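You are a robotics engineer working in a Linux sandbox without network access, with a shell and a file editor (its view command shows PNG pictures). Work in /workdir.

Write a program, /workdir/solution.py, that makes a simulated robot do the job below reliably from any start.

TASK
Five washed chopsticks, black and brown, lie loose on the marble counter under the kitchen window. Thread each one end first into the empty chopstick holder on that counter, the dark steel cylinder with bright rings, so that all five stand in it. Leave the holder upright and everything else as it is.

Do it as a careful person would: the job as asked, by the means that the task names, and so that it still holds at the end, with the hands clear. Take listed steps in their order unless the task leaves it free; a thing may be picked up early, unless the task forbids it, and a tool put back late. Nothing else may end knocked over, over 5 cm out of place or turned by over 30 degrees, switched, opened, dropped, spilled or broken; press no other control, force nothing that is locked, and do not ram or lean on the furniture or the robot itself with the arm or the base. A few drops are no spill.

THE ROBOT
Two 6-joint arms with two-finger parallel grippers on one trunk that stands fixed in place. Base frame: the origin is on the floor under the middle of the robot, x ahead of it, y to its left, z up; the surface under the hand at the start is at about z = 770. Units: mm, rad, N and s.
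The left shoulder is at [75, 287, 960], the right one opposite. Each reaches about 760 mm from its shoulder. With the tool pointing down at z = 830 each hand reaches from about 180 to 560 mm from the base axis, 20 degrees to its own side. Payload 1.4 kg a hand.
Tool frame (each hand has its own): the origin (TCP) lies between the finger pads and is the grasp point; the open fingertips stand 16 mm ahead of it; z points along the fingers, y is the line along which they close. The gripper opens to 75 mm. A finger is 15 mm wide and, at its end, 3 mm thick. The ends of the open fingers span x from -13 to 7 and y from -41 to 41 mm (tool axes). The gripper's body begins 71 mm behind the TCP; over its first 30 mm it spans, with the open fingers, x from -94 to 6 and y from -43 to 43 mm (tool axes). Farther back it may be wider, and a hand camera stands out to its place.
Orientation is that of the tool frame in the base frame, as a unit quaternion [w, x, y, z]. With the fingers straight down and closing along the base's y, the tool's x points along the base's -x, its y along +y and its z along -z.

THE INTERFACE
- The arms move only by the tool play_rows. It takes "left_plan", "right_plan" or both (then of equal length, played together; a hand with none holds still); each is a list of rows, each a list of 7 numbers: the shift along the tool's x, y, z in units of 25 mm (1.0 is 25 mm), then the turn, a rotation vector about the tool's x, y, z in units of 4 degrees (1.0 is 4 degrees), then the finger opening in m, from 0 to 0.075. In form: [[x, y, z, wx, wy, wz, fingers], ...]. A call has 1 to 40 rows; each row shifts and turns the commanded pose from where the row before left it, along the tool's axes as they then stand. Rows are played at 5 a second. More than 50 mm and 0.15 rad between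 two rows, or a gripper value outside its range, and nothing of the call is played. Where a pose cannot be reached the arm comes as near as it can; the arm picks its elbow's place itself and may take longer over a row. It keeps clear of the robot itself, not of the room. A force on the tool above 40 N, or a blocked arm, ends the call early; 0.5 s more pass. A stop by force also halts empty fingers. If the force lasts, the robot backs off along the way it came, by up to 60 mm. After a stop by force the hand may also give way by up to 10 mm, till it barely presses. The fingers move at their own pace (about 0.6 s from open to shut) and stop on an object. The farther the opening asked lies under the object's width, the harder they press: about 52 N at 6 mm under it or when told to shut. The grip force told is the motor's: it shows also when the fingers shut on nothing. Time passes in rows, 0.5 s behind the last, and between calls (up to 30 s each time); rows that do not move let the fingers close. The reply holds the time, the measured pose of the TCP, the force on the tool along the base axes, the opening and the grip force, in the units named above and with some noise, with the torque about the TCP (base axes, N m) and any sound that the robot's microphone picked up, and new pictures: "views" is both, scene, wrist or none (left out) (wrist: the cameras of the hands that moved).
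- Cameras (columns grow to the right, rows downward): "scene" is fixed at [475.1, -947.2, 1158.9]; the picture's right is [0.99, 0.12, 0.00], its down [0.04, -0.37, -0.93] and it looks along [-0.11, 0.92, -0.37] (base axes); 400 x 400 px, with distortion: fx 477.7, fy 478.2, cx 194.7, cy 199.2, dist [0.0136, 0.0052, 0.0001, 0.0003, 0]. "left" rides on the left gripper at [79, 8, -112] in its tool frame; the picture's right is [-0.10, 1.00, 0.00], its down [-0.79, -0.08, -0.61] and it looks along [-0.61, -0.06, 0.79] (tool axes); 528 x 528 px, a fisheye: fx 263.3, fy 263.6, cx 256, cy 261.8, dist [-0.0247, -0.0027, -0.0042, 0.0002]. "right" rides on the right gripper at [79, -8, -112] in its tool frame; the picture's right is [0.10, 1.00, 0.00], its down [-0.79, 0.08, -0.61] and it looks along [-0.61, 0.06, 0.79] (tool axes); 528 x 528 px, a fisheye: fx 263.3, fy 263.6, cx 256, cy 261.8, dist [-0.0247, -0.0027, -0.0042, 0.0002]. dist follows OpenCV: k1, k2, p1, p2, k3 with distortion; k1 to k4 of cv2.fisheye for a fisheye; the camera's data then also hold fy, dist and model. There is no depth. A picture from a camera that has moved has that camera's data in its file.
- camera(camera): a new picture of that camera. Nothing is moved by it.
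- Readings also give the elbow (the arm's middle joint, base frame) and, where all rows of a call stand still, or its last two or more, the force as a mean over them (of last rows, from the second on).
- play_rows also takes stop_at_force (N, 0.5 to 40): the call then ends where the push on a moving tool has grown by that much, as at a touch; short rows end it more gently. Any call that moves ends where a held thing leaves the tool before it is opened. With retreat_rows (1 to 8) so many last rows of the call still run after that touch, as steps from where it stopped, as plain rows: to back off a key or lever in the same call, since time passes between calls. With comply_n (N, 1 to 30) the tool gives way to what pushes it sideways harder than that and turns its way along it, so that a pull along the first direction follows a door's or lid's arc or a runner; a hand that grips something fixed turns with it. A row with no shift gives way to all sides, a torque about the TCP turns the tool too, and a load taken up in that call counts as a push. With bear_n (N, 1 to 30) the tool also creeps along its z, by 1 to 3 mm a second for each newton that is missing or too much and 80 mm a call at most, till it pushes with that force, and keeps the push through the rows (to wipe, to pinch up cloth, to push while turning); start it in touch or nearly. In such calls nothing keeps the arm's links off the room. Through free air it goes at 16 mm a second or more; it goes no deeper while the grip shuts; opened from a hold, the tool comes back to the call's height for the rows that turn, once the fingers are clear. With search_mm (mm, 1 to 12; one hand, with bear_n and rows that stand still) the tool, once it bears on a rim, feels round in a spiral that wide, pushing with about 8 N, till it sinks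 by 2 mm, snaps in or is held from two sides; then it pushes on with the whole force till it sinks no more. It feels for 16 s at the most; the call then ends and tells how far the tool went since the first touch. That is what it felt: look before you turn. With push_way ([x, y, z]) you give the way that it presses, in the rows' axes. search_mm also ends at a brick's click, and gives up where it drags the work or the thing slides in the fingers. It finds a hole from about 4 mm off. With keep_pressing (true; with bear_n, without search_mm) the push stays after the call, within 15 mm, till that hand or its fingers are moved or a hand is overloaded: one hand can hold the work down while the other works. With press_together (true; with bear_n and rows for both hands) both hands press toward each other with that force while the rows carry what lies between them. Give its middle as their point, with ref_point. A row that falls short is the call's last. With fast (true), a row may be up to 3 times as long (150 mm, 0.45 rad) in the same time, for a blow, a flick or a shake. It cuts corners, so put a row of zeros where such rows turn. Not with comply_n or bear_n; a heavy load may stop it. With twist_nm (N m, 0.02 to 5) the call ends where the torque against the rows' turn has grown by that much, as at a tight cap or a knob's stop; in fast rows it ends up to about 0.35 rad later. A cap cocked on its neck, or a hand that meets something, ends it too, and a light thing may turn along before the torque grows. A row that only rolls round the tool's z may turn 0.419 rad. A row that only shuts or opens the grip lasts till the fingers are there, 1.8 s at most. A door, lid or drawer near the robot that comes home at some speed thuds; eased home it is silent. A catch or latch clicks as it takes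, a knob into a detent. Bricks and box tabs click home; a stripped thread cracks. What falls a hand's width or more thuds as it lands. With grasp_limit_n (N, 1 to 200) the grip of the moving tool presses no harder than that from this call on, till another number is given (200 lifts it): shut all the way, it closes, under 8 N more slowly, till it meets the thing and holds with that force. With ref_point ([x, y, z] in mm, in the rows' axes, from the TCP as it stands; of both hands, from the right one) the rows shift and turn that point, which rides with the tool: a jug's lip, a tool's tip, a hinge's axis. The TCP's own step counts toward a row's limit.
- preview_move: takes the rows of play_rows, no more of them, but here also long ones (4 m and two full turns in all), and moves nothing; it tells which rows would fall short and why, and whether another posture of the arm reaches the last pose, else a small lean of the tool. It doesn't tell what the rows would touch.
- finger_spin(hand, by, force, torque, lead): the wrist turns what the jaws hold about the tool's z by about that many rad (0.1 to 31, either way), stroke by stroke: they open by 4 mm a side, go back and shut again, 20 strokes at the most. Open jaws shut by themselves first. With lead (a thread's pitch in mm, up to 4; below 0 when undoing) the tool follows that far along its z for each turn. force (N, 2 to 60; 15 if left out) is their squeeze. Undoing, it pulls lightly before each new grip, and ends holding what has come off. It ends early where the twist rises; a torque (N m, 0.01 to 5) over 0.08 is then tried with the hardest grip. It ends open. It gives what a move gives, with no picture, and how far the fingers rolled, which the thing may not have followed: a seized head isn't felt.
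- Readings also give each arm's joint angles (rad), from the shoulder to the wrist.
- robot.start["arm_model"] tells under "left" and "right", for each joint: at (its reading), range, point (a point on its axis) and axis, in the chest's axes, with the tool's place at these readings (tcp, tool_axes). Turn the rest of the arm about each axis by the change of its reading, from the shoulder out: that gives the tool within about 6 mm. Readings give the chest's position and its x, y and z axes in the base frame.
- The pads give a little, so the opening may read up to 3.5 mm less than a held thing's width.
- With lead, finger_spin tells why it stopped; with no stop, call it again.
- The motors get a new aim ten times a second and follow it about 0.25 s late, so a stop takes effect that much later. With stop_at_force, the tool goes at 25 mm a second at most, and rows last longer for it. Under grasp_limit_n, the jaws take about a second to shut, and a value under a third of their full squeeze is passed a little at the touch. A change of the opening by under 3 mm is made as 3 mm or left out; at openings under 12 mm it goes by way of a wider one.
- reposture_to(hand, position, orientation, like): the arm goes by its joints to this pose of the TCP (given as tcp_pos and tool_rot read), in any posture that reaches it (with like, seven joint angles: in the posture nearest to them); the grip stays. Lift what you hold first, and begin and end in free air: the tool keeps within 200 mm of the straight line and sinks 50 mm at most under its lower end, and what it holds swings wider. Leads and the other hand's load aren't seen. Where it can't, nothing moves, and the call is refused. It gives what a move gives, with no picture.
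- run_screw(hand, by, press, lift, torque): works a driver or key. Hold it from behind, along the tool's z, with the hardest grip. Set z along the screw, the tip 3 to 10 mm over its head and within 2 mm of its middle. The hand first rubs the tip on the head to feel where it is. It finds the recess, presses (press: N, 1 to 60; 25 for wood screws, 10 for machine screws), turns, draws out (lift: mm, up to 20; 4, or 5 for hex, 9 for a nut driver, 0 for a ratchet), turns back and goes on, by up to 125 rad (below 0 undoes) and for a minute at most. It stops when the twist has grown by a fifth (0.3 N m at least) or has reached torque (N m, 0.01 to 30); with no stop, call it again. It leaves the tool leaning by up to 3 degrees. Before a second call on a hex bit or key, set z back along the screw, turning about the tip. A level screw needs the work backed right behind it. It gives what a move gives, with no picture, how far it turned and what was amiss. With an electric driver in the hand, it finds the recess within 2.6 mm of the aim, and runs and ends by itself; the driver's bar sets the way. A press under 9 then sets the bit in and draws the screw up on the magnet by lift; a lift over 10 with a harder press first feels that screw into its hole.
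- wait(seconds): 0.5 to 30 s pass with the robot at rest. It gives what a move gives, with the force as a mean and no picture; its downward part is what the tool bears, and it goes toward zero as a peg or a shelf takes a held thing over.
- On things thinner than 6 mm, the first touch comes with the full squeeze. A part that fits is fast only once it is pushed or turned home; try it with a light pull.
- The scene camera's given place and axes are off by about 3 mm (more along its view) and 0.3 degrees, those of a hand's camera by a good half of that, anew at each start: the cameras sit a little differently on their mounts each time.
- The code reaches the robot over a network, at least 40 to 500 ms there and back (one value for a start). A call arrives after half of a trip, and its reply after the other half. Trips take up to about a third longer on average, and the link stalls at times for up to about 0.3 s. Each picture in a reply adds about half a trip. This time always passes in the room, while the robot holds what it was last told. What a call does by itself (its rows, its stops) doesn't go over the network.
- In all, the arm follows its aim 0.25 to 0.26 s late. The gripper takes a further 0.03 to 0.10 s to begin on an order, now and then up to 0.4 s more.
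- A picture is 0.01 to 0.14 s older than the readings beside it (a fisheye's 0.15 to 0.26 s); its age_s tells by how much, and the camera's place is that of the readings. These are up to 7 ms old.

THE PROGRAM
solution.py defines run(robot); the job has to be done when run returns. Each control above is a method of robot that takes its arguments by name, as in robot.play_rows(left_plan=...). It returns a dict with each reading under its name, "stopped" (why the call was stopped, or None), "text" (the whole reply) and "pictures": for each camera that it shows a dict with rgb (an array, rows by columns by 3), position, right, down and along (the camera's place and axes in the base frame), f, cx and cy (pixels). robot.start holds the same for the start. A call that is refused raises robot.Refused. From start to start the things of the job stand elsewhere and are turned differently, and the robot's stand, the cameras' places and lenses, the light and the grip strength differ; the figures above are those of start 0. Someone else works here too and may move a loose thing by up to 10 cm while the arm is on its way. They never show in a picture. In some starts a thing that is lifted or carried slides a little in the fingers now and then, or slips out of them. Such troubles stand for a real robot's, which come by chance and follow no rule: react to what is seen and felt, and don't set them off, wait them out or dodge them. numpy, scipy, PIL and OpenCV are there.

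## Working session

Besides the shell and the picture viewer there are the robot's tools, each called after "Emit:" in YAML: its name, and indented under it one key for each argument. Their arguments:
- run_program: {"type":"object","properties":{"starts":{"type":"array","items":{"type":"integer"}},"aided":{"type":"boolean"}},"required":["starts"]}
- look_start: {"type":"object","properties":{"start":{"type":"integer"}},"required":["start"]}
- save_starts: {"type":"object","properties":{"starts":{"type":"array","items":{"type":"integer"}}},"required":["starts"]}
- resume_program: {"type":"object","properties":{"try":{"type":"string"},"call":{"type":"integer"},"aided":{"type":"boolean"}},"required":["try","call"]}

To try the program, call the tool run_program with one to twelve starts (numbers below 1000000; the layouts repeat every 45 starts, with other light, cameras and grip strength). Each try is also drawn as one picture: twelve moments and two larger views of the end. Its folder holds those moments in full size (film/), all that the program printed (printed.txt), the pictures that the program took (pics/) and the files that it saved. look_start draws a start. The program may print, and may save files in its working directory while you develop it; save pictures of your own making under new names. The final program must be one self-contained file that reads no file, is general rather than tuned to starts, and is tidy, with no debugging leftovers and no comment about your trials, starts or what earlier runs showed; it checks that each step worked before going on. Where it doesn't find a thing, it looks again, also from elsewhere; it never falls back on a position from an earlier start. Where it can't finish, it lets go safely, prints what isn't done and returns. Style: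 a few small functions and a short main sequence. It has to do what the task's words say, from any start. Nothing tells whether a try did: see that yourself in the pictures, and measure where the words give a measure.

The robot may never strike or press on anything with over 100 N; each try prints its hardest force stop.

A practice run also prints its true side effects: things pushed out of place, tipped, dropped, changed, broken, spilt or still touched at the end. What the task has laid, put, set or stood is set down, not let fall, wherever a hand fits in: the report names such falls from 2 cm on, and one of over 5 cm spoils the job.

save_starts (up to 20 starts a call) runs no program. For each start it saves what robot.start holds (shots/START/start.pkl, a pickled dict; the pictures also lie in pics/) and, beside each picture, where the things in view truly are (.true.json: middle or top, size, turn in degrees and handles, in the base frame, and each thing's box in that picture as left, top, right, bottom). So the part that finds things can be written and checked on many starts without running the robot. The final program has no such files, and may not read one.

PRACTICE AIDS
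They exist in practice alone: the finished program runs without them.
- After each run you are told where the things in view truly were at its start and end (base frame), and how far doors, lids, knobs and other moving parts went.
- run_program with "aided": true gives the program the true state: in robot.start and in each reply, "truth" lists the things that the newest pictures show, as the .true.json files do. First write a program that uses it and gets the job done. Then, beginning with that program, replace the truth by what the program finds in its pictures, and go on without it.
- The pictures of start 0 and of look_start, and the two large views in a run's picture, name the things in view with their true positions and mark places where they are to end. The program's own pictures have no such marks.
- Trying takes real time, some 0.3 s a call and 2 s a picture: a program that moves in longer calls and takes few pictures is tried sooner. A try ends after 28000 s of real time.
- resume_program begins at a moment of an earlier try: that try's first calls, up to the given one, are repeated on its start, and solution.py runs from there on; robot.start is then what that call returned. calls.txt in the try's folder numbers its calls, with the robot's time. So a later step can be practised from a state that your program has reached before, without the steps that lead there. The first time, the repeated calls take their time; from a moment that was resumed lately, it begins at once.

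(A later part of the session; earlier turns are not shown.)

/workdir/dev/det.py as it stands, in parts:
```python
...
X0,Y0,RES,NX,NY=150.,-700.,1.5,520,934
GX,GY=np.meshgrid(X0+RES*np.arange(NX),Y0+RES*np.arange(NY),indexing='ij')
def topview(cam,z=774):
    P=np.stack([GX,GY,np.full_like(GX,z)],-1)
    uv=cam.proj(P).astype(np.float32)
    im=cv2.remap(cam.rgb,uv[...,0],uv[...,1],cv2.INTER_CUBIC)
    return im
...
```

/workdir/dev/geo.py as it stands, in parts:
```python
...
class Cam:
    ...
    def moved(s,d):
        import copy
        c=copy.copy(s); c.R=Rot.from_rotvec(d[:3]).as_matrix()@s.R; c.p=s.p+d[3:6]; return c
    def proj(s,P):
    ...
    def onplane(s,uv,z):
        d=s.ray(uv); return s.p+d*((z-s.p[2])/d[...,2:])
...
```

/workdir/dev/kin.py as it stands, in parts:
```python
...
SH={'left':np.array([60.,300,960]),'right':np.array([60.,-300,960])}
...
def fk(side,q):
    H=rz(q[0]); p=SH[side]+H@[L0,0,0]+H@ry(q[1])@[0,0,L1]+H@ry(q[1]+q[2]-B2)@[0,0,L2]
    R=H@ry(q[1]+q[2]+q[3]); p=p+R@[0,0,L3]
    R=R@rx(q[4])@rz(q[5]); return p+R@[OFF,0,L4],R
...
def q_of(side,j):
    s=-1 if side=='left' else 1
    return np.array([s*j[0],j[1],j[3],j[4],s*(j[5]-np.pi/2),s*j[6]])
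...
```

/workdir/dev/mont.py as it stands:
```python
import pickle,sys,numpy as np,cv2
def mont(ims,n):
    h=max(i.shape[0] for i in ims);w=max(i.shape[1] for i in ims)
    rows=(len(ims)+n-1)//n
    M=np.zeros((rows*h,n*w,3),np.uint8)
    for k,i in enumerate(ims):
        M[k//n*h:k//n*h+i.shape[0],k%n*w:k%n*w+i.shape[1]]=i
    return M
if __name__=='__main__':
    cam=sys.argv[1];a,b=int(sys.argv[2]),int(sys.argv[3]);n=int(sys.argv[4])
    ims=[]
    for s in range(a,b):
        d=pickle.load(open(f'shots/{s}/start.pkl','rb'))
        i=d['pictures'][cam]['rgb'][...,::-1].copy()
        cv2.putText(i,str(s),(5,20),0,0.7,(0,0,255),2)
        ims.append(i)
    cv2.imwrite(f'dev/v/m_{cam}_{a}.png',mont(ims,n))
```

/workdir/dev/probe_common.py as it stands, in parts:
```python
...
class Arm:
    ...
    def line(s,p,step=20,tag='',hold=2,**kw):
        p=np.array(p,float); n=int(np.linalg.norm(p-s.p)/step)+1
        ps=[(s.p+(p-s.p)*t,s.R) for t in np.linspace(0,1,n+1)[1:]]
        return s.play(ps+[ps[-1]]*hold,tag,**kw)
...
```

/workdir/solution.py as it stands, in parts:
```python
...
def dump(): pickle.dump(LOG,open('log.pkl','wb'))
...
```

View /workdir/dev/v/a.png

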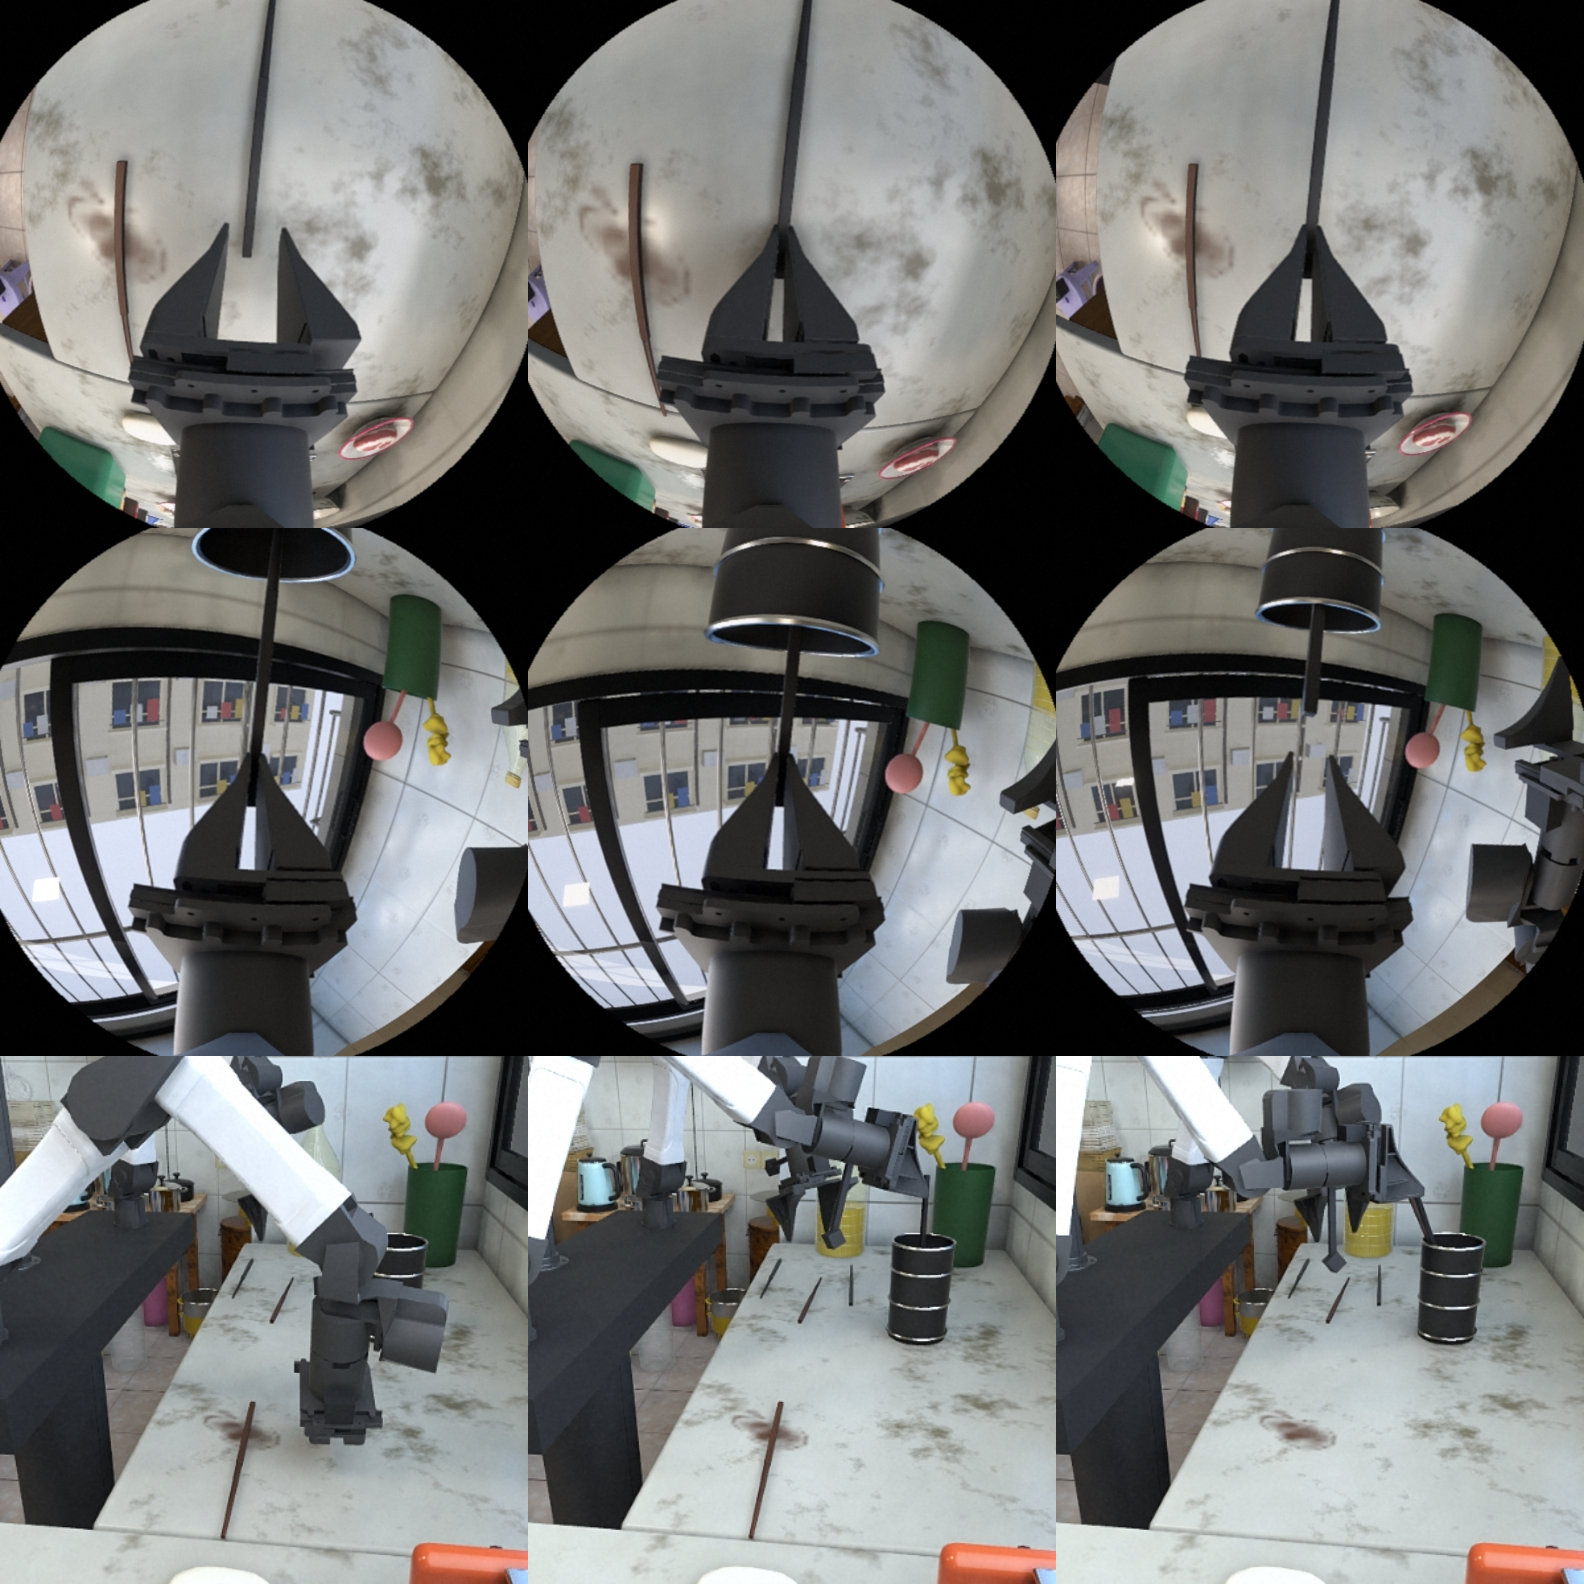

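```bash
cd /workdir; cat > dev/cal.py <<'E'
import sys; sys.path.insert(0,'dev')
import pickle,copy,time
from det import *
from kin import *
from fitm import grav
from scipy.optimize import least_squares
def features(cam):
    g=topview(cam,770).astype(np.float32).mean(2)
    bg=cv2.GaussianBlur(g,(0,0),10)
    hp=np.clip(128+(g/(bg+1)-1)*500,0,255).astype(np.uint8)
    P=np.stack([GX,GY,np.full_like(GX,770)],-1); dist=np.linalg.norm(P-cam.p,axis=-1)
    m=cv2.erode((cv2.medianBlur(g.astype(np.uint8),15)>80).astype(np.uint8),np.ones((15,15),np.uint8))
    m[dist>2.2*(cam.p[2]-770)]=0
    k,d=cv2.SIFT_create(1500,contrastThreshold=0.03).detectAndCompute(hp,m)
    if d is None: return np.zeros((0,2)),np.zeros((0,128),np.float32)
    return np.array([p.pt[::-1] for p in k])*RES+[X0,Y0],d
def match(a,b):
    if min(len(a[0]),len(b[0]))<10: return None
    near=(np.linalg.norm(a[0][:,None]-b[0][None],axis=-1)<150).astype(np.uint8)
    M=[m[0] for m in cv2.BFMatcher().knnMatch(a[1],b[1],2,mask=near) if len(m)==2 and m[0].distance<0.8*m[1].distance]
    if len(M)<12: return None
    A=a[0][[m.queryIdx for m in M]];B=b[0][[m.trainIdx for m in M]]
    H,ok=cv2.findHomography(A,B,cv2.RANSAC,2.5)
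    if H is None or ok.sum()<12: return None
    ok=ok.ravel()>0
    return A[ok],B[ok]
def pose_cam(o,dq,mount):
    p0,R0=fk(o['side'],o['q']); p1,R1=fk(o['side'],o['q']+dq); dR=R1@R0.T; c=copy.copy(o['cam'])
    c.p=p1+dR@(c.p-p0)+R1@mount[3:]; c.R=Rot.from_rotvec(R1@mount[:3]).as_matrix()@dR@c.R
    return c,p1,R1
def calibrate(O,verbose=True):
    F=[features(o['cam']) for o in O]; pairs=[]
    for i in range(len(O)):
        for j in range(i):
            m=match(F[i],F[j])
            if m is not None:
                k=np.linspace(0,len(m[0])-1,min(len(m[0]),30)).astype(int)
                rays=[(np.c_[P[k],np.full(len(k),770)]-O[n]['cam'].p)@O[n]['cam'].R for P,n in zip(m,(i,j))]
                pairs.append((i,j,*rays,len(m[0])))
    if verbose: print([len(f[0]) for f in F],[(i,j,n) for i,j,_,_,n in pairs])
    sig=np.r_[np.radians([1,1,1.5,2,2.5,2.5]),np.radians([.15]*3),[1.5]*3]; play=np.radians([.15,.2,.25,.4,.4,.4])
    def cams(x):
        arm={'left':x[:12]*sig,'right':x[12:24]*sig}
        return arm,[pose_cam(o,arm[o['side']][:6]+x[24+6*k:30+6*k]*play,arm[o['side']][6:])[0] for k,o in enumerate(O)]
    def hit(c,r): d=r@c.R.T; return c.p[:2]+d[:,:2]*((770-c.p[2])/d[:,2:])
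    def res(x):
        C=cams(x)[1]; return np.r_[np.concatenate([(hit(C[i],a)-hit(C[j],b)).ravel()/1.5 for i,j,a,b,_ in pairs]),x]
    r=least_squares(res,np.zeros(24+6*len(O)))
    r=least_squares(res,r.x,loss='soft_l1',f_scale=1.5)
    if verbose: print('rms',np.sqrt((r.fun[:-len(r.x)]**2).mean())*1.5)
    return cams(r.x)
def obs(run):
    L=pickle.load(open(f'runs/{run}/log.pkl','rb')); O=[]
    for side in SH:
        for l in L:
            if side in l['r']['pictures']: O.append(dict(side=side,cam=Cam(l['r']['pictures'][side]),q=q_of(side,l['r'][side+'_joint angles'])))
    return O
if __name__=='__main__':
    D=pickle.load(open('dev/pnp.pkl','rb'))
    for run in ['003_start0','003_start3']:
        O=obs(run); sel=[0,1,2,5,6]; t=time.time()
        arm,_=calibrate([O[k] for k in sel]+[O[k+14] for k in sel]); print(time.time()-t)
        for side in SH:
            print(side,np.degrees(arm[side][:9]),arm[side][9:])
            for o in D:
                if o['run']==run and o['side']==side and len(o['P'])>=6:
                    c,p,R=pose_cam(o,arm[side][:6],arm[side][6:])
                    d=least_squares(lambda d:(c.moved(d).proj(o['P'])-o['uv']).ravel(),np.zeros(6),x_scale=[.01]*3+[3]*3).x
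                    tcp=c.p+d[3:]+Rot.from_rotvec(d[:3]).apply(p-c.p)
                    print('   rot',np.degrees(d[:3]).round(1),'tcp',(tcp-p).round(),'plane err',np.abs(c.onplane(o['uv'],773.5)-o['P']).max().round())
E
python3 dev/cal.py
```

```text
[398, 777, 575, 818, 587, 412, 754, 661, 509, 696] [(1, 0, 82), (2, 0, 46), (2, 1, 156), (3, 0, 51), (3, 1, 100), (3, 2, 97), (4, 0, 54), (4, 1, 133), (4, 2, 128), (4, 3, 141), (5, 0, 81), (5, 1, 87), (5, 2, 51), (5, 3, 29), (5, 4, 51), (6, 0, 65), (6, 1, 96), (6, 2, 64), (6, 3, 40), (6, 4, 51), (6, 5, 169), (7, 0, 43), (7, 1, 88), (7, 2, 58), (7, 3, 55), (7, 4, 56), (7, 5, 110), (7, 6, 245), (8, 0, 13), (8, 4, 23), (8, 5, 64), (8, 6, 88), (8, 7, 97), (9, 0, 40), (9, 1, 35), (9, 2, 25), (9, 3, 16), (9, 4, 42), (9, 5, 95), (9, 6, 174), (9, 7, 162), (9, 8, 152)]
rms 0.719911959638744
3.3804733753204346
left [-1.44 -0.13  0.32 -0.62 -4.59  1.96  0.01 -0.11  0.03] [ 0.53 -1.26 -1.37]
   rot [ 0.1 -1.1 -0.1] tcp [-3. -5. -5.] plane err 8.0
   rot [-0.1 -0.2 -0.2] tcp [-1. -6. -2.] plane err 7.0
   rot [ 0.2  0.3 -0.2] tcp [ 1. -5. -0.] plane err 5.0
   rot [ 0.4  0.9 -0.2] tcp [ 4. -6.  1.] plane err 6.0
   rot [-0.1 -0.8 -0.2] tcp [-1. -7. -2.] plane err 9.0
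   rot [-0.3 -0.8 -0.3] tcp [-3. -4. -1.] plane err 7.0
   rot [-0.1 -0.4 -0.6] tcp [-2. -7. -2.] plane err 11.0
right [ 0.23 -0.3  -0.04 -0.5  -0.65  0.69  0.01 -0.05 -0.02] [ 2.21  1.09 -2.76]
   rot [-0.3  0.  -0.3] tcp [-0. -2. -0.] plane err 10.0
   rot [-0.2  0.2 -0.2] tcp [-3. -1.  2.] plane err 4.0
   rot [-0.8 -0.1 -0.5] tcp [-6. -1.  3.] plane err 15.0
   rot [-0.8  0.2 -0.3] tcp [-2. -1.  1.] plane err 17.0
   rot [-0.   0.1 -0. ] tcp [-0. -3.  0.] plane err 5.0
   rot [ 0.7 -1.9  0.1] tcp [-7. -5. -2.] plane err 17.0
   rot [-0.9 -0.  -0.4] tcp [-3. -0. -1.] plane err 25.0
   rot [-0.2  0.1  0. ] tcp [-3.  0.  2.] plane err 5.0
[265, 443, 212, 288, 159, 435, 823, 786, 731, 858] [(1, 0, 63), (2, 0, 36), (2, 1, 51), (3, 0, 30), (3, 1, 38), (3, 2, 22), (4, 0, 30), (4, 1, 35), (4, 2, 21), (4, 3, 30), (5, 0, 42), (5, 1, 64), (5, 2, 26), (5, 3, 53), (5, 4, 20), (6, 0, 35), (6, 1, 47), (6, 2, 40), (6, 3, 29), (6, 4, 16), (6, 5, 74), (7, 0, 21), (7, 1, 37), (7, 2, 28), (7, 3, 35), (7, 4, 19), (7, 5, 64), (7, 6, 236), (8, 0, 19), (8, 1, 24), (8, 2, 23), (8, 3, 15), (8, 5, 43), (8, 6, 145), (8, 7, 120), (9, 0, 18), (9, 1, 22), (9, 2, 25), (9, 3, 17), (9, 5, 34), (9, 6, 176), (9, 7, 146), (9, 8, 219)]
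rms 0.03307234647041714
21.048094511032104
left [-72.89  91.65 -89.09 -37.15  -0.28  -7.56  -0.     0.     0.  ] [-48.66  -1.5    0.14]
   rot [-140.2  -30.4  144.1] tcp [ 162. 1182.  232.] plane err 857.0
   rot [65.4 41.1 37.3] tcp [ 886.  459. -525.] plane err 33127.0
   rot [ -43.4   16.9 -118.6] tcp [-354. 1351.  282.] plane err 10145.0
   rot [-163.1   54.5  103.9] tcp [ 594. 1023.  -93.] plane err 1396.0
   rot [70.2 52.1 74.9] tcp [379. 675. -94.] plane err 2911.0
   rot [45.6  6.  83.9] tcp [ 462.  256. -134.] plane err 600.0
   rot [66.8 42.2 37.3] tcp [ 877.  449. -524.] plane err 17252.0
right [ -0.07   7.1   85.41 -62.35  -3.4    0.41  -0.     0.    -0.  ] [-121.01    9.57   73.51]
   rot [ 19.2 -27.7  -0.4] tcp [143. 243. 270.] plane err 668.0
   rot [  4.4 -34.   -2.8] tcp [126.  55. 321.] plane err 699.0
   rot [  6.5 -33.4  -3.6] tcp [164.  32. 300.] plane err 662.0
   rot [ 19.4 -27.7  -2.9] tcp [141. 156. 277.] plane err 691.0
   rot [  3.9 -34.1  -0.4] tcp [218.  79. 277.] plane err 704.0
   rot [  5.1 -34.   -2.7] tcp [122.  59. 322.] plane err 698.0
```

```bash
cd /workdir; cat > /tmp/a.py <<'E'
import sys; sys.path.insert(0,'dev')
import pickle,cv2
from mont import mont
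from cal import *
O=obs('003_start0'); D=pickle.load(open('dev/pnp.pkl','rb'))
ims=[];tops=[]
for o in D:
    if o['run']!='003_start0' or len(o['P'])<6: continue
    cam=[p['cam'] for p in O if np.allclose(p['q'],o['q']) and p['side']==o['side']][0]
    d=least_squares(lambda d:(cam.moved(d).proj(o['P'])-o['uv']).ravel(),np.zeros(6),x_scale=[.01]*3+[3]*3).x
    c=cam.moved(d); H=np.array([569,-10.])
    if o['q'][3]<1.2 and abs(o['q'][5])<.5:
        t0=np.arctan2(*(c.p[:2]-H)[::-1]); s,z=np.meshgrid(np.arange(-60,60,.5),np.arange(940,750,-.5))
        dep=np.sqrt(np.clip(43**2-s**2,0,None)); u=np.array([np.cos(t0),np.sin(t0)]); v=np.array([-u[1],u[0]])
        P=np.dstack([H+dep[...,None]*u+s[...,None]*v,z]); uv=c.proj(P).astype(np.float32)
        im=cv2.remap(c.rgb,uv[...,0],uv[...,1],cv2.INTER_CUBIC)[...,::-1].copy()
        g=im[:,80:160].astype(float).mean((1,2)); pk=[940-k*.5 for k in range(6,374) if g[k]==g[k-6:k+7].max() and g[k]>g[k-6:k+7].min()+20]
        row=im[180:200].astype(float).mean((0,2)); dk=np.nonzero(row<(row.min()+row.max())/2)[0]
        print(pk,dk.min()/2-60,dk.max()/2-60)
        ims.append(im); t=topview(c,770)[...,::-1].copy()
        for x in range(200,900,100): cv2.putText(t,f'-{x}',(0,int((x-X0)/RES)+4),0,.45,(0,0,255)); cv2.line(t,(0,int((x-X0)/RES)),(934,int((x-X0)/RES)),(0,0,255),1)
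        for y in range(-600,700,100): cv2.putText(t,f'{y}',(int((y-Y0)/RES),12),0,.45,(0,0,255)); cv2.line(t,(int((y-Y0)/RES),0),(int((y-Y0)/RES),520),(0,0,255),1)
        tops.append(t)
a=mont(ims[:7],7); b=mont([tops[0],tops[4]],2); b=cv2.resize(b,(a.shape[1],int(520*a.shape[1]/b.shape[1])),interpolation=cv2.INTER_AREA)
cv2.imwrite('dev/v/a.png',np.vstack([a,b]))
E
python3 /tmp/a.py
```

```text
[921.0, 879.5, 830.0, 779.5] -44.5 43.0
[920.5, 879.5, 828.0, 778.5, 766.5] -45.0 43.0
[920.5, 879.5, 829.0, 778.0, 765.0] -44.5 43.0
[921.0, 881.0, 829.0, 779.0] -44.0 43.5
[920.5, 879.5, 829.0, 778.5] -43.5 43.0
[922.0, 880.5, 829.5, 779.0] -44.5 44.0
[921.0, 880.0, 829.0, 779.0] -44.0 47.0
[920.5, 880.0, 829.5, 779.5] -45.0 41.5
[921.0, 879.5, 829.0, 778.5] -43.5 43.5
```

View /workdir/dev/v/a.png

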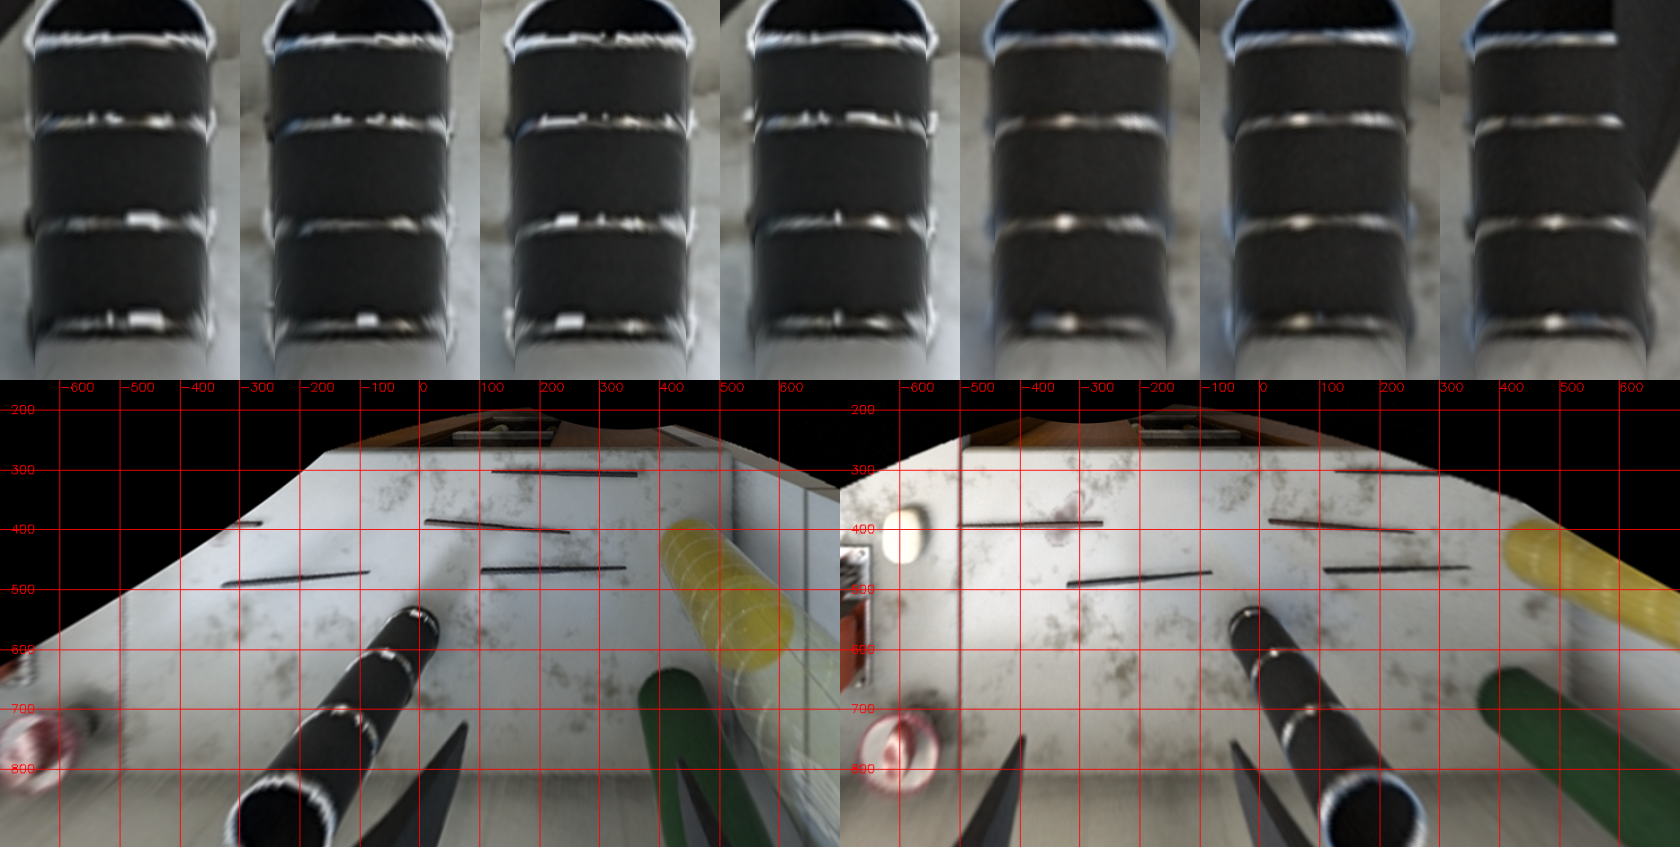

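```bash
cd /workdir; mkdir -p src; cat > src/1_arm.py <<'E'
"""Thread five chopsticks from the counter into their holder, one at a time.

The hand cameras first calibrate the arms on the marble's pattern. Each chopstick is then
pinched near one end, turned upright, lowered to the holder's floor and let go leaning away
from the hands. Lengths are in mm, angles in rad, places in the base frame.
"""
from collections import namedtuple
from itertools import combinations, product

import cv2
import numpy as np
from scipy import ndimage
from scipy.optimize import least_squares
from scipy.spatial.transform import Rotation

COUNT, LENGTH = 5, 240.0
COUNTER = 770.0
LYING = COUNTER + 3.5
RADIUS, RIM, FLOOR = 43.5, COUNTER + 151.0, COUNTER + 4.0
RINGS = COUNTER + np.array([9.0, 59.0, 109.5, 151.0])

SIGN = {"left": 1.0, "right": -1.0}
OTHER = {"left": "right", "right": "left"}
UPPER_ARM, FOREARM, FOREARM_BEND, WRIST_LINK = 264.0, 252.2, 0.2402, 73.8
WRIST_TO_TCP = np.array([44.0, 0.0, 166.4])
LOW = np.array([-1.6, -1.536, 0.24, -1.536, -1.536, -2.059])
HIGH = np.array([1.6, 2.059, 3.054, 1.536, 1.536, 2.059])
UP = np.array([0.0, 0.0, 1.0])


class Setback(Exception):
    """A step did not work out; the job goes on from a new look."""


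# ---------------------------------------------------------------- kinematics

def turn(axis, angle):
    """Rotation matrices about the x, y or z axis."""
    vectors = np.multiply.outer(angle, np.eye(3)["xyz".index(axis)])
    return Rotation.from_rotvec(vectors.reshape(-1, 3)).as_matrix().reshape(vectors.shape + (3,))


def apply(matrices, vectors):
    return np.einsum("...ij,...j->...i", matrices, vectors)


def unit(vectors):
    return vectors / np.linalg.norm(vectors, axis=-1, keepdims=True)


def shoulder(side):
    return np.array([60.0, 300.0 * SIGN[side], 960.0])


Links = namedtuple("Links", "elbow forearm_end wrist wrist_axes tcp axes")


def forward(side, q):
    """The arm's links at joint angles: heading, three pitches, wrist yaw and roll."""
    q = np.moveaxis(np.asarray(q, float), -1, 0)
    heading = turn("z", q[0])
    elbow = shoulder(side) + 20 * heading[..., 0] + UPPER_ARM * (heading @ turn("y", q[1]))[..., 2]
    end = elbow + FOREARM * (heading @ turn("y", q[1] + q[2] - FOREARM_BEND))[..., 2]
    wrist_axes = heading @ turn("y", q[1] + q[2] + q[3])
    wrist = end + WRIST_LINK * wrist_axes[..., 2]
    axes = wrist_axes @ turn("x", q[4]) @ turn("z", q[5])
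    return Links(elbow, end, wrist, wrist_axes, wrist + axes @ WRIST_TO_TCP, axes)


def inverse(side, tcp, axes):
    """Joint angles for tool poses, NaN where the arm is too short."""
    x, y, z = np.moveaxis(tcp - axes @ WRIST_TO_TCP - shoulder(side), -1, 0)
    heading = np.arctan2(y, x)
    m = turn("z", -heading) @ axes
    pitch = np.arctan2(m[..., 0, 2], m[..., 2, 2]) % (2 * np.pi)
    r, z = np.hypot(x, y) - 20 - WRIST_LINK * np.sin(pitch), z - WRIST_LINK * np.cos(pitch)
    cosine = (r * r + z * z - UPPER_ARM ** 2 - FOREARM ** 2) / (2 * UPPER_ARM * FOREARM)
    bend = np.arccos(np.where(np.abs(cosine) < 1, cosine, np.nan))
    lift = np.arctan2(r, z) - np.arctan2(FOREARM * np.sin(bend), UPPER_ARM + FOREARM * np.cos(bend))
    bend = bend + FOREARM_BEND
    return np.stack([heading, lift, bend, pitch - lift - bend,
                     -np.arcsin(np.clip(m[..., 1, 2], -1, 1)),
                     np.arctan2(m[..., 1, 0], m[..., 1, 1])], -1)


def joint_room(q):
    """How far postures are from the nearest joint limit; negative if out of reach."""
    return np.nan_to_num(np.minimum(q - LOW, HIGH - q).min(-1), nan=-1.0)


def aimed(heading, pitch, roll=0.0):
    """Tool axes for a heading, a pitch from straight up, and a roll."""
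    return turn("z", heading) @ turn("y", pitch) @ turn("z", roll)


def read_joints(reply, side):
    j, s = reply[side + "_joint angles"], -SIGN[side]
    return np.array([s * j[0], j[1], j[3], j[4], s * (j[5] - np.pi / 2), s * j[6]])
E
cat > dev/wrap.py <<'E'


# ---- dev wrapper
import pickle as _pk
_run = run
_LOG = []
class _Rec:
    def __init__(s, robot):
        s._r = robot; s.Refused = robot.Refused; s.start = robot.start
        _LOG.append(dict(name='start', args={}, r=robot.start, notes=[]))
    def __getattr__(s, n):
        def f(**k):
            r = getattr(s._r, n)(**k)
            _LOG.append(dict(name=n, args=k, r=r, notes=[]))
            return r
        return f
def note(tag, **k):
    _LOG[-1]['notes'].append((tag, k))
def run(robot):
    try:
        _run(_Rec(robot))
    finally:
        for l in _LOG:
            l['r'] = dict(l['r']); l['r']['pictures'] = {c: {a: b for a, b in p.items() if a != 'rgb'} for c, p in l['r'].get('pictures', {}).items()}
        _pk.dump(_LOG, open('log.pkl', 'wb'))
E
cat > dev/p3.py <<'E'

class Arm:
    def __init__(s,robot,side):
        s.robot,s.side=robot,side; s.q=read_joints(robot.start,side)
    def go(s,tcp,axes,**kw):
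        q1=inverse(s.side,np.array(tcp,float),axes); assert joint_room(q1)>0.03,(tcp,q1)
        n=2
        while True:
            L=forward(s.side,np.linspace(s.q,q1,n)); R=L.axes
            sh=apply(R[:-1].transpose(0,2,1),np.diff(L.tcp,axis=0)); rv=Rotation.from_matrix(R[:-1].transpose(0,2,1)@R[1:]).as_rotvec()
            if np.linalg.norm(sh,axis=1).max()<45 and np.linalg.norm(rv,axis=1).max()<0.14: break
            n+=1
        rows=np.c_[sh/25,np.degrees(rv)/4,np.full(n-1,0.075)].tolist()+[[0]*6+[0.075]]*2
        s.q=q1
        return s.robot.play_rows(**{s.side+'_plan':rows},**kw)
VIEWS=[(290,270,1080,0,156,0),(370,230,1000,-15,172,75),(400,230,1000,-15,168,-75),(470,90,1090,-28,135,0)]
def run(robot):
    A={s:Arm(robot,s) for s in SIGN}
    def go(side,v,**k):
        s=SIGN[side]; A[side].go((v[0],v[1]*s,v[2]),aimed(*np.radians([v[3]*s,v[4],v[5]*s])),**k)
    for side in SIGN: go(side,VIEWS[0])
    for side in SIGN:
        for v in VIEWS[1:]+VIEWS[:1]: go(side,v,views='wrist')
E
cat src/1_arm.py dev/p3.py dev/wrap.py > solution.py; python3 - <<'E'
exec(open('/workdir/solution.py').read())
for v in VIEWS:
    q=inverse('left',np.array(v[:3],float),aimed(*np.radians(v[3:]))); print(q.round(2),joint_room(q),forward('left',q).tcp)
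E
```

```text
[-0.15 -0.29  1.67  1.34 -0.06 -0.13] 0.19420203333627906 [ 290.  270. 1080.]
[-0.36  0.1   1.65  1.26 -0.01  1.21] 0.2782491328578047 [ 370.  230. 1000.]
[-0.07  0.16  1.58  1.19  0.04 -1.12] 0.3444028849342018 [ 400.  230. 1000.]
[-0.47  0.23  1.28  0.84  0.01  0.01] 0.6926022664411509 [ 470.   90. 1090.]
```

Emit:
run_program:
  starts: [2,4,5,7,12,17,21,26]
  aided: true

```text
start 2: the program ran to its end; ended at 37 s after 10 calls; force stops 0; side effects: none; picture: runs/006_start2/film.png
truly, at the start (base frame, mm): chopstick middle [385.0, 272.0, 773.0], turned 5.0 degrees; chopstick holder top [721.0, 90.0, 773.0], turned 0.0 degrees; chopstick middle [559.0, 284.0, 773.0], turned 96.0 degrees; chopstick middle [591.0, 290.0, 773.0], turned 90.0 degrees; chopstick middle [490.0, -241.0, 773.0], turned -122.0 degrees; chopstick middle [591.0, -170.0, 773.0], turned -90.0 degrees; cooking oil bottle middle [430.0, 550.0, 920.0], turned -59.0 degrees
truly, at the end (base frame, mm): chopstick middle [385.0, 272.0, 773.0], turned 5.0 degrees; chopstick holder top [721.0, 90.0, 773.0], turned 0.0 degrees; chopstick middle [559.0, 284.0, 773.0], turned 96.0 degrees; chopstick middle [591.0, 290.0, 773.0], turned 90.0 degrees; chopstick middle [490.0, -241.0, 773.0], turned -122.0 degrees; chopstick middle [591.0, -170.0, 773.0], turned -90.0 degrees; cooking oil bottle middle [430.0, 550.0, 920.0], turned -59.0 degrees; dough slab middle [400.0, -480.0, 781.0], turned 0.0 degrees; bottle brush middle [655.0, 521.0, 931.0], turned -1.0 degrees; plastic ladle middle [673.0, 487.0, 939.0], turned -1.0 degrees
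truly, parts that move: noodle machine gap dial turns from 0 (shut) to 120 (open) degrees: 0 at the start, 0 to 0 on the way, 0 at the end

start 4: the program ran to its end; ended at 33 s after 10 calls; force stops 0; side effects: none; picture: runs/006_start4/film.png
truly, at the start (base frame, mm): chopstick middle [303.0, 52.0, 773.0], turned -98.0 degrees; chopstick holder top [640.0, -54.0, 773.0], turned 0.0 degrees; chopstick middle [451.0, 112.0, 773.0], turned 82.0 degrees; chopstick middle [610.0, 171.0, 773.0], turned -21.0 degrees; chopstick middle [355.0, -450.0, 773.0], turned 3.0 degrees; chopstick middle [510.0, -314.0, 773.0], turned -90.0 degrees; chopstick holder middle [640.0, -54.0, 845.0], turned 0.0 degrees; cooking oil bottle middle [430.0, 450.0, 920.0], turned -59.0 degrees; rice bowl middle [400.0, 122.0, 544.0], turned 0.0 degrees
truly, at the end (base frame, mm): chopstick middle [303.0, 52.0, 773.0], turned -98.0 degrees; chopstick holder top [640.0, -54.0, 773.0], turned 0.0 degrees; chopstick middle [451.0, 112.0, 773.0], turned 82.0 degrees; chopstick middle [610.0, 171.0, 773.0], turned -21.0 degrees; chopstick middle [355.0, -450.0, 773.0], turned 3.0 degrees; chopstick middle [510.0, -314.0, 773.0], turned -90.0 degrees; cooking oil bottle middle [430.0, 450.0, 920.0], turned -59.0 degrees; bottle brush middle [655.0, 421.0, 931.0], turned -1.0 degrees; plastic ladle middle [673.0, 387.0, 939.0], turned -1.0 degrees; food cover middle [370.0, 621.0, 1303.0], turned 180.0 degrees; dough slab middle [400.0, -580.0, 781.0], turned 0.0 degrees

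start 5: the program ran to its end; ended at 37 s after 10 calls; force stops 0; side effects: none; picture: runs/006_start5/film.png
truly, at the start (base frame, mm): chopstick middle [399.0, 295.0, 773.0], turned -135.0 degrees; chopstick holder top [740.0, 90.0, 773.0], turned 0.0 degrees; chopstick middle [550.0, 290.0, 773.0], turned 90.0 degrees; chopstick middle [690.0, 294.0, 773.0], turned -25.0 degrees; chopstick middle [550.0, -200.0, 773.0], turned -90.0 degrees; chopstick middle [610.0, -170.0, 773.0], turned -90.0 degrees; cooking oil bottle middle [430.0, 550.0, 920.0], turned -59.0 degrees; bottle brush middle [655.0, 521.0, 931.0], turned -1.0 degrees; plastic ladle middle [673.0, 487.0, 939.0], turned -1.0 degrees
truly, at the end (base frame, mm): chopstick middle [399.0, 295.0, 773.0], turned -135.0 degrees; chopstick holder top [740.0, 90.0, 773.0], turned 0.0 degrees; chopstick middle [550.0, 290.0, 773.0], turned 90.0 degrees; chopstick middle [690.0, 294.0, 773.0], turned -25.0 degrees; chopstick middle [550.0, -200.0, 773.0], turned -90.0 degrees; chopstick middle [610.0, -170.0, 773.0], turned -90.0 degrees; cooking oil bottle middle [430.0, 550.0, 920.0], turned -59.0 degrees; dough slab middle [400.0, -480.0, 781.0], turned 0.0 degrees; bottle brush middle [655.0, 521.0, 931.0], turned -1.0 degrees; plastic ladle middle [673.0, 487.0, 939.0], turned -1.0 degrees; noodle machine gap dial middle [580.0, -541.0, 875.0], turned to 0.0 degrees (shut 0.0, open 120.0); spring scale pan middle [220.0, -700.0, 976.0], slid to 0.0 (shut -1.0, open 22.0)
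truly, parts that move: spring scale pan slides from -1 (shut) to 22 (open) mm: 0 at the start, 0 to 0 on the way, 0 at the end; noodle machine gap dial turns from 0 (shut) to 120 (open) degrees: 0 at the start, 0 to 0 on the way, 0 at the end

start 7: the program ran to its end; ended at 38 s after 10 calls; force stops 0; side effects: none; picture: runs/006_start7/film.png
truly, at the start (base frame, mm): chopstick middle [280.0, 166.0, 773.0], turned -89.0 degrees; chopstick holder top [544.0, 40.0, 773.0], turned 0.0 degrees; chopstick middle [322.0, 162.0, 773.0], turned -84.0 degrees; chopstick middle [510.0, 281.0, 773.0], turned 178.0 degrees; chopstick middle [320.0, -364.0, 773.0], turned -98.0 degrees; chopstick middle [460.0, -340.0, 773.0], turned 68.0 degrees; chopstick holder middle [544.0, 40.0, 845.0], turned 0.0 degrees; cooking oil bottle middle [430.0, 500.0, 920.0], turned -59.0 degrees; dough slab middle [400.0, -530.0, 781.0], turned 0.0 degrees
truly, at the end (base frame, mm): chopstick middle [280.0, 166.0, 773.0], turned -89.0 degrees; chopstick holder top [544.0, 40.0, 773.0], turned 0.0 degrees; chopstick middle [322.0, 162.0, 773.0], turned -84.0 degrees; chopstick middle [510.0, 281.0, 773.0], turned 178.0 degrees; chopstick middle [320.0, -364.0, 773.0], turned -98.0 degrees; chopstick middle [460.0, -340.0, 773.0], turned 68.0 degrees; cooking oil bottle middle [430.0, 500.0, 920.0], turned -59.0 degrees; bottle brush middle [655.0, 471.0, 931.0], turned -1.0 degrees; plastic ladle middle [673.0, 437.0, 939.0], turned -1.0 degrees; dough slab middle [400.0, -530.0, 781.0], turned 0.0 degrees; chopstick holder middle [544.0, 40.0, 845.0], turned 0.0 degrees
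truly, parts that move: noodle machine gap dial turns from 0 (shut) to 120 (open) degrees: 0 at the start, 0 to 0 on the way, 0 at the end

start 12: the program ran to its end; ended at 32 s after 10 calls; force stops 0; side effects: none; picture: runs/006_start12/film.png
truly, at the start (base frame, mm): chopstick middle [390.0, 289.0, 773.0], turned -31.0 degrees; chopstick holder top [702.0, -10.0, 773.0], turned 0.0 degrees; chopstick middle [508.0, 79.0, 773.0], turned -160.0 degrees; chopstick middle [660.0, 192.0, 773.0], turned -12.0 degrees; chopstick middle [486.0, -409.0, 773.0], turned 100.0 degrees; chopstick middle [572.0, -270.0, 773.0], turned -90.0 degrees; cooking oil bottle middle [430.0, 450.0, 920.0], turned -59.0 degrees; bottle brush middle [655.0, 421.0, 931.0], turned -1.0 degrees; plastic ladle middle [673.0, 387.0, 939.0], turned -1.0 degrees; chopstick holder middle [702.0, -10.0, 845.0], turned 0.0 degrees
truly, at the end (base frame, mm): chopstick middle [390.0, 289.0, 773.0], turned -31.0 degrees; chopstick holder top [702.0, -10.0, 773.0], turned 0.0 degrees; chopstick middle [508.0, 79.0, 773.0], turned -160.0 degrees; chopstick middle [660.0, 192.0, 773.0], turned -12.0 degrees; chopstick middle [486.0, -409.0, 773.0], turned 100.0 degrees; chopstick middle [572.0, -270.0, 773.0], turned -90.0 degrees; cooking oil bottle middle [430.0, 450.0, 920.0], turned -59.0 degrees; bottle brush middle [655.0, 421.0, 931.0], turned -1.0 degrees; plastic ladle middle [673.0, 387.0, 939.0], turned -1.0 degrees

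start 17: the program ran to its end; ended at 36 s after 10 calls; force stops 0; side effects: none; picture: runs/006_start17/film.png
truly, at the start (base frame, mm): chopstick middle [374.0, 258.0, 773.0], turned 16.0 degrees; chopstick holder top [640.0, -37.0, 773.0], turned 0.0 degrees; chopstick middle [453.0, 76.0, 773.0], turned 75.0 degrees; chopstick middle [640.0, 169.0, 773.0], turned 166.0 degrees; chopstick middle [431.0, -367.0, 773.0], turned 115.0 degrees; chopstick middle [510.0, -297.0, 773.0], turned -90.0 degrees; cooking oil bottle middle [430.0, 500.0, 920.0], turned -59.0 degrees; bottle brush middle [655.0, 471.0, 931.0], turned -1.0 degrees; chopstick holder middle [640.0, -37.0, 845.0], turned 0.0 degrees; plastic ladle middle [673.0, 437.0, 939.0], turned -1.0 degrees; utensil pot middle [685.0, 470.0, 870.0], turned 0.0 degrees
truly, at the end (base frame, mm): chopstick middle [374.0, 258.0, 773.0], turned 16.0 degrees; chopstick holder top [640.0, -37.0, 773.0], turned 0.0 degrees; chopstick middle [453.0, 76.0, 773.0], turned 75.0 degrees; chopstick middle [640.0, 169.0, 773.0], turned 166.0 degrees; chopstick middle [431.0, -367.0, 773.0], turned 115.0 degrees; chopstick middle [510.0, -297.0, 773.0], turned -90.0 degrees; cooking oil bottle middle [430.0, 500.0, 920.0], turned -59.0 degrees; bottle brush middle [655.0, 471.0, 931.0], turned -1.0 degrees; plastic ladle middle [673.0, 437.0, 939.0], turned -1.0 degrees; dough slab middle [400.0, -530.0, 781.0], turned 0.0 degrees
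truly, parts that move: noodle machine gap dial turns from 0 (shut) to 120 (open) degrees: 0 at the start, 0 to 0 on the way, 0 at the end

start 21: the program ran to its end; ended at 31 s after 10 calls; force stops 0; side effects: none; picture: runs/006_start21/film.png
truly, at the start (base frame, mm): chopstick middle [360.0, 252.0, 773.0], turned 151.0 degrees; chopstick holder top [713.0, 40.0, 773.0], turned 0.0 degrees; chopstick middle [492.0, 209.0, 773.0], turned -93.0 degrees; chopstick middle [634.0, 253.0, 773.0], turned -14.0 degrees; chopstick middle [503.0, -267.0, 773.0], turned 87.0 degrees; chopstick middle [583.0, -220.0, 773.0], turned -90.0 degrees; cooking oil bottle middle [430.0, 500.0, 920.0], turned -59.0 degrees; bottle brush middle [655.0, 471.0, 931.0], turned -1.0 degrees; dough slab middle [400.0, -530.0, 781.0], turned 0.0 degrees; plastic ladle middle [673.0, 437.0, 939.0], turned -1.0 degrees
truly, at the end (base frame, mm): chopstick middle [360.0, 252.0, 773.0], turned 151.0 degrees; chopstick holder top [713.0, 40.0, 773.0], turned 0.0 degrees; chopstick middle [492.0, 209.0, 773.0], turned -93.0 degrees; chopstick middle [634.0, 253.0, 773.0], turned -14.0 degrees; chopstick middle [503.0, -267.0, 773.0], turned 87.0 degrees; chopstick middle [583.0, -220.0, 773.0], turned -90.0 degrees; cooking oil bottle middle [430.0, 500.0, 920.0], turned -59.0 degrees; bottle brush middle [655.0, 471.0, 931.0], turned -1.0 degrees; plastic ladle middle [673.0, 437.0, 939.0], turned -1.0 degrees; dough slab middle [400.0, -530.0, 781.0], turned 0.0 degrees
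truly, parts that move: noodle machine gap dial turns from 0 (shut) to 120 (open) degrees: 0 at the start, 0 to 0 on the way, 0 at the end

start 26: the program ran to its end; ended at 31 s after 10 calls; force stops 0; side effects: none; picture: runs/006_start26/film.png
truly, at the start (base frame, mm): chopstick middle [431.0, 297.0, 773.0], turned -29.0 degrees; chopstick holder top [752.0, 40.0, 773.0], turned 0.0 degrees; chopstick middle [570.0, 237.0, 773.0], turned -98.0 degrees; chopstick middle [630.0, 166.0, 773.0], turned 80.0 degrees; chopstick middle [558.0, -301.0, 773.0], turned 90.0 degrees; chopstick middle [622.0, -220.0, 773.0], turned -90.0 degrees; cooking oil bottle middle [480.0, 500.0, 920.0], turned -59.0 degrees; bottle brush middle [705.0, 471.0, 931.0], turned -1.0 degrees; plastic ladle middle [723.0, 437.0, 939.0], turned -1.0 degrees
truly, at the end (base frame, mm): chopstick middle [431.0, 297.0, 773.0], turned -29.0 degrees; chopstick holder top [752.0, 40.0, 773.0], turned 0.0 degrees; chopstick middle [570.0, 237.0, 773.0], turned -98.0 degrees; chopstick middle [630.0, 166.0, 773.0], turned 80.0 degrees; chopstick middle [558.0, -301.0, 773.0], turned 90.0 degrees; chopstick middle [622.0, -220.0, 773.0], turned -90.0 degrees; cooking oil bottle middle [480.0, 500.0, 920.0], turned -59.0 degrees; bottle brush middle [705.0, 471.0, 931.0], turned -1.0 degrees; dough slab middle [450.0, -530.0, 781.0], turned 0.0 degrees
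```

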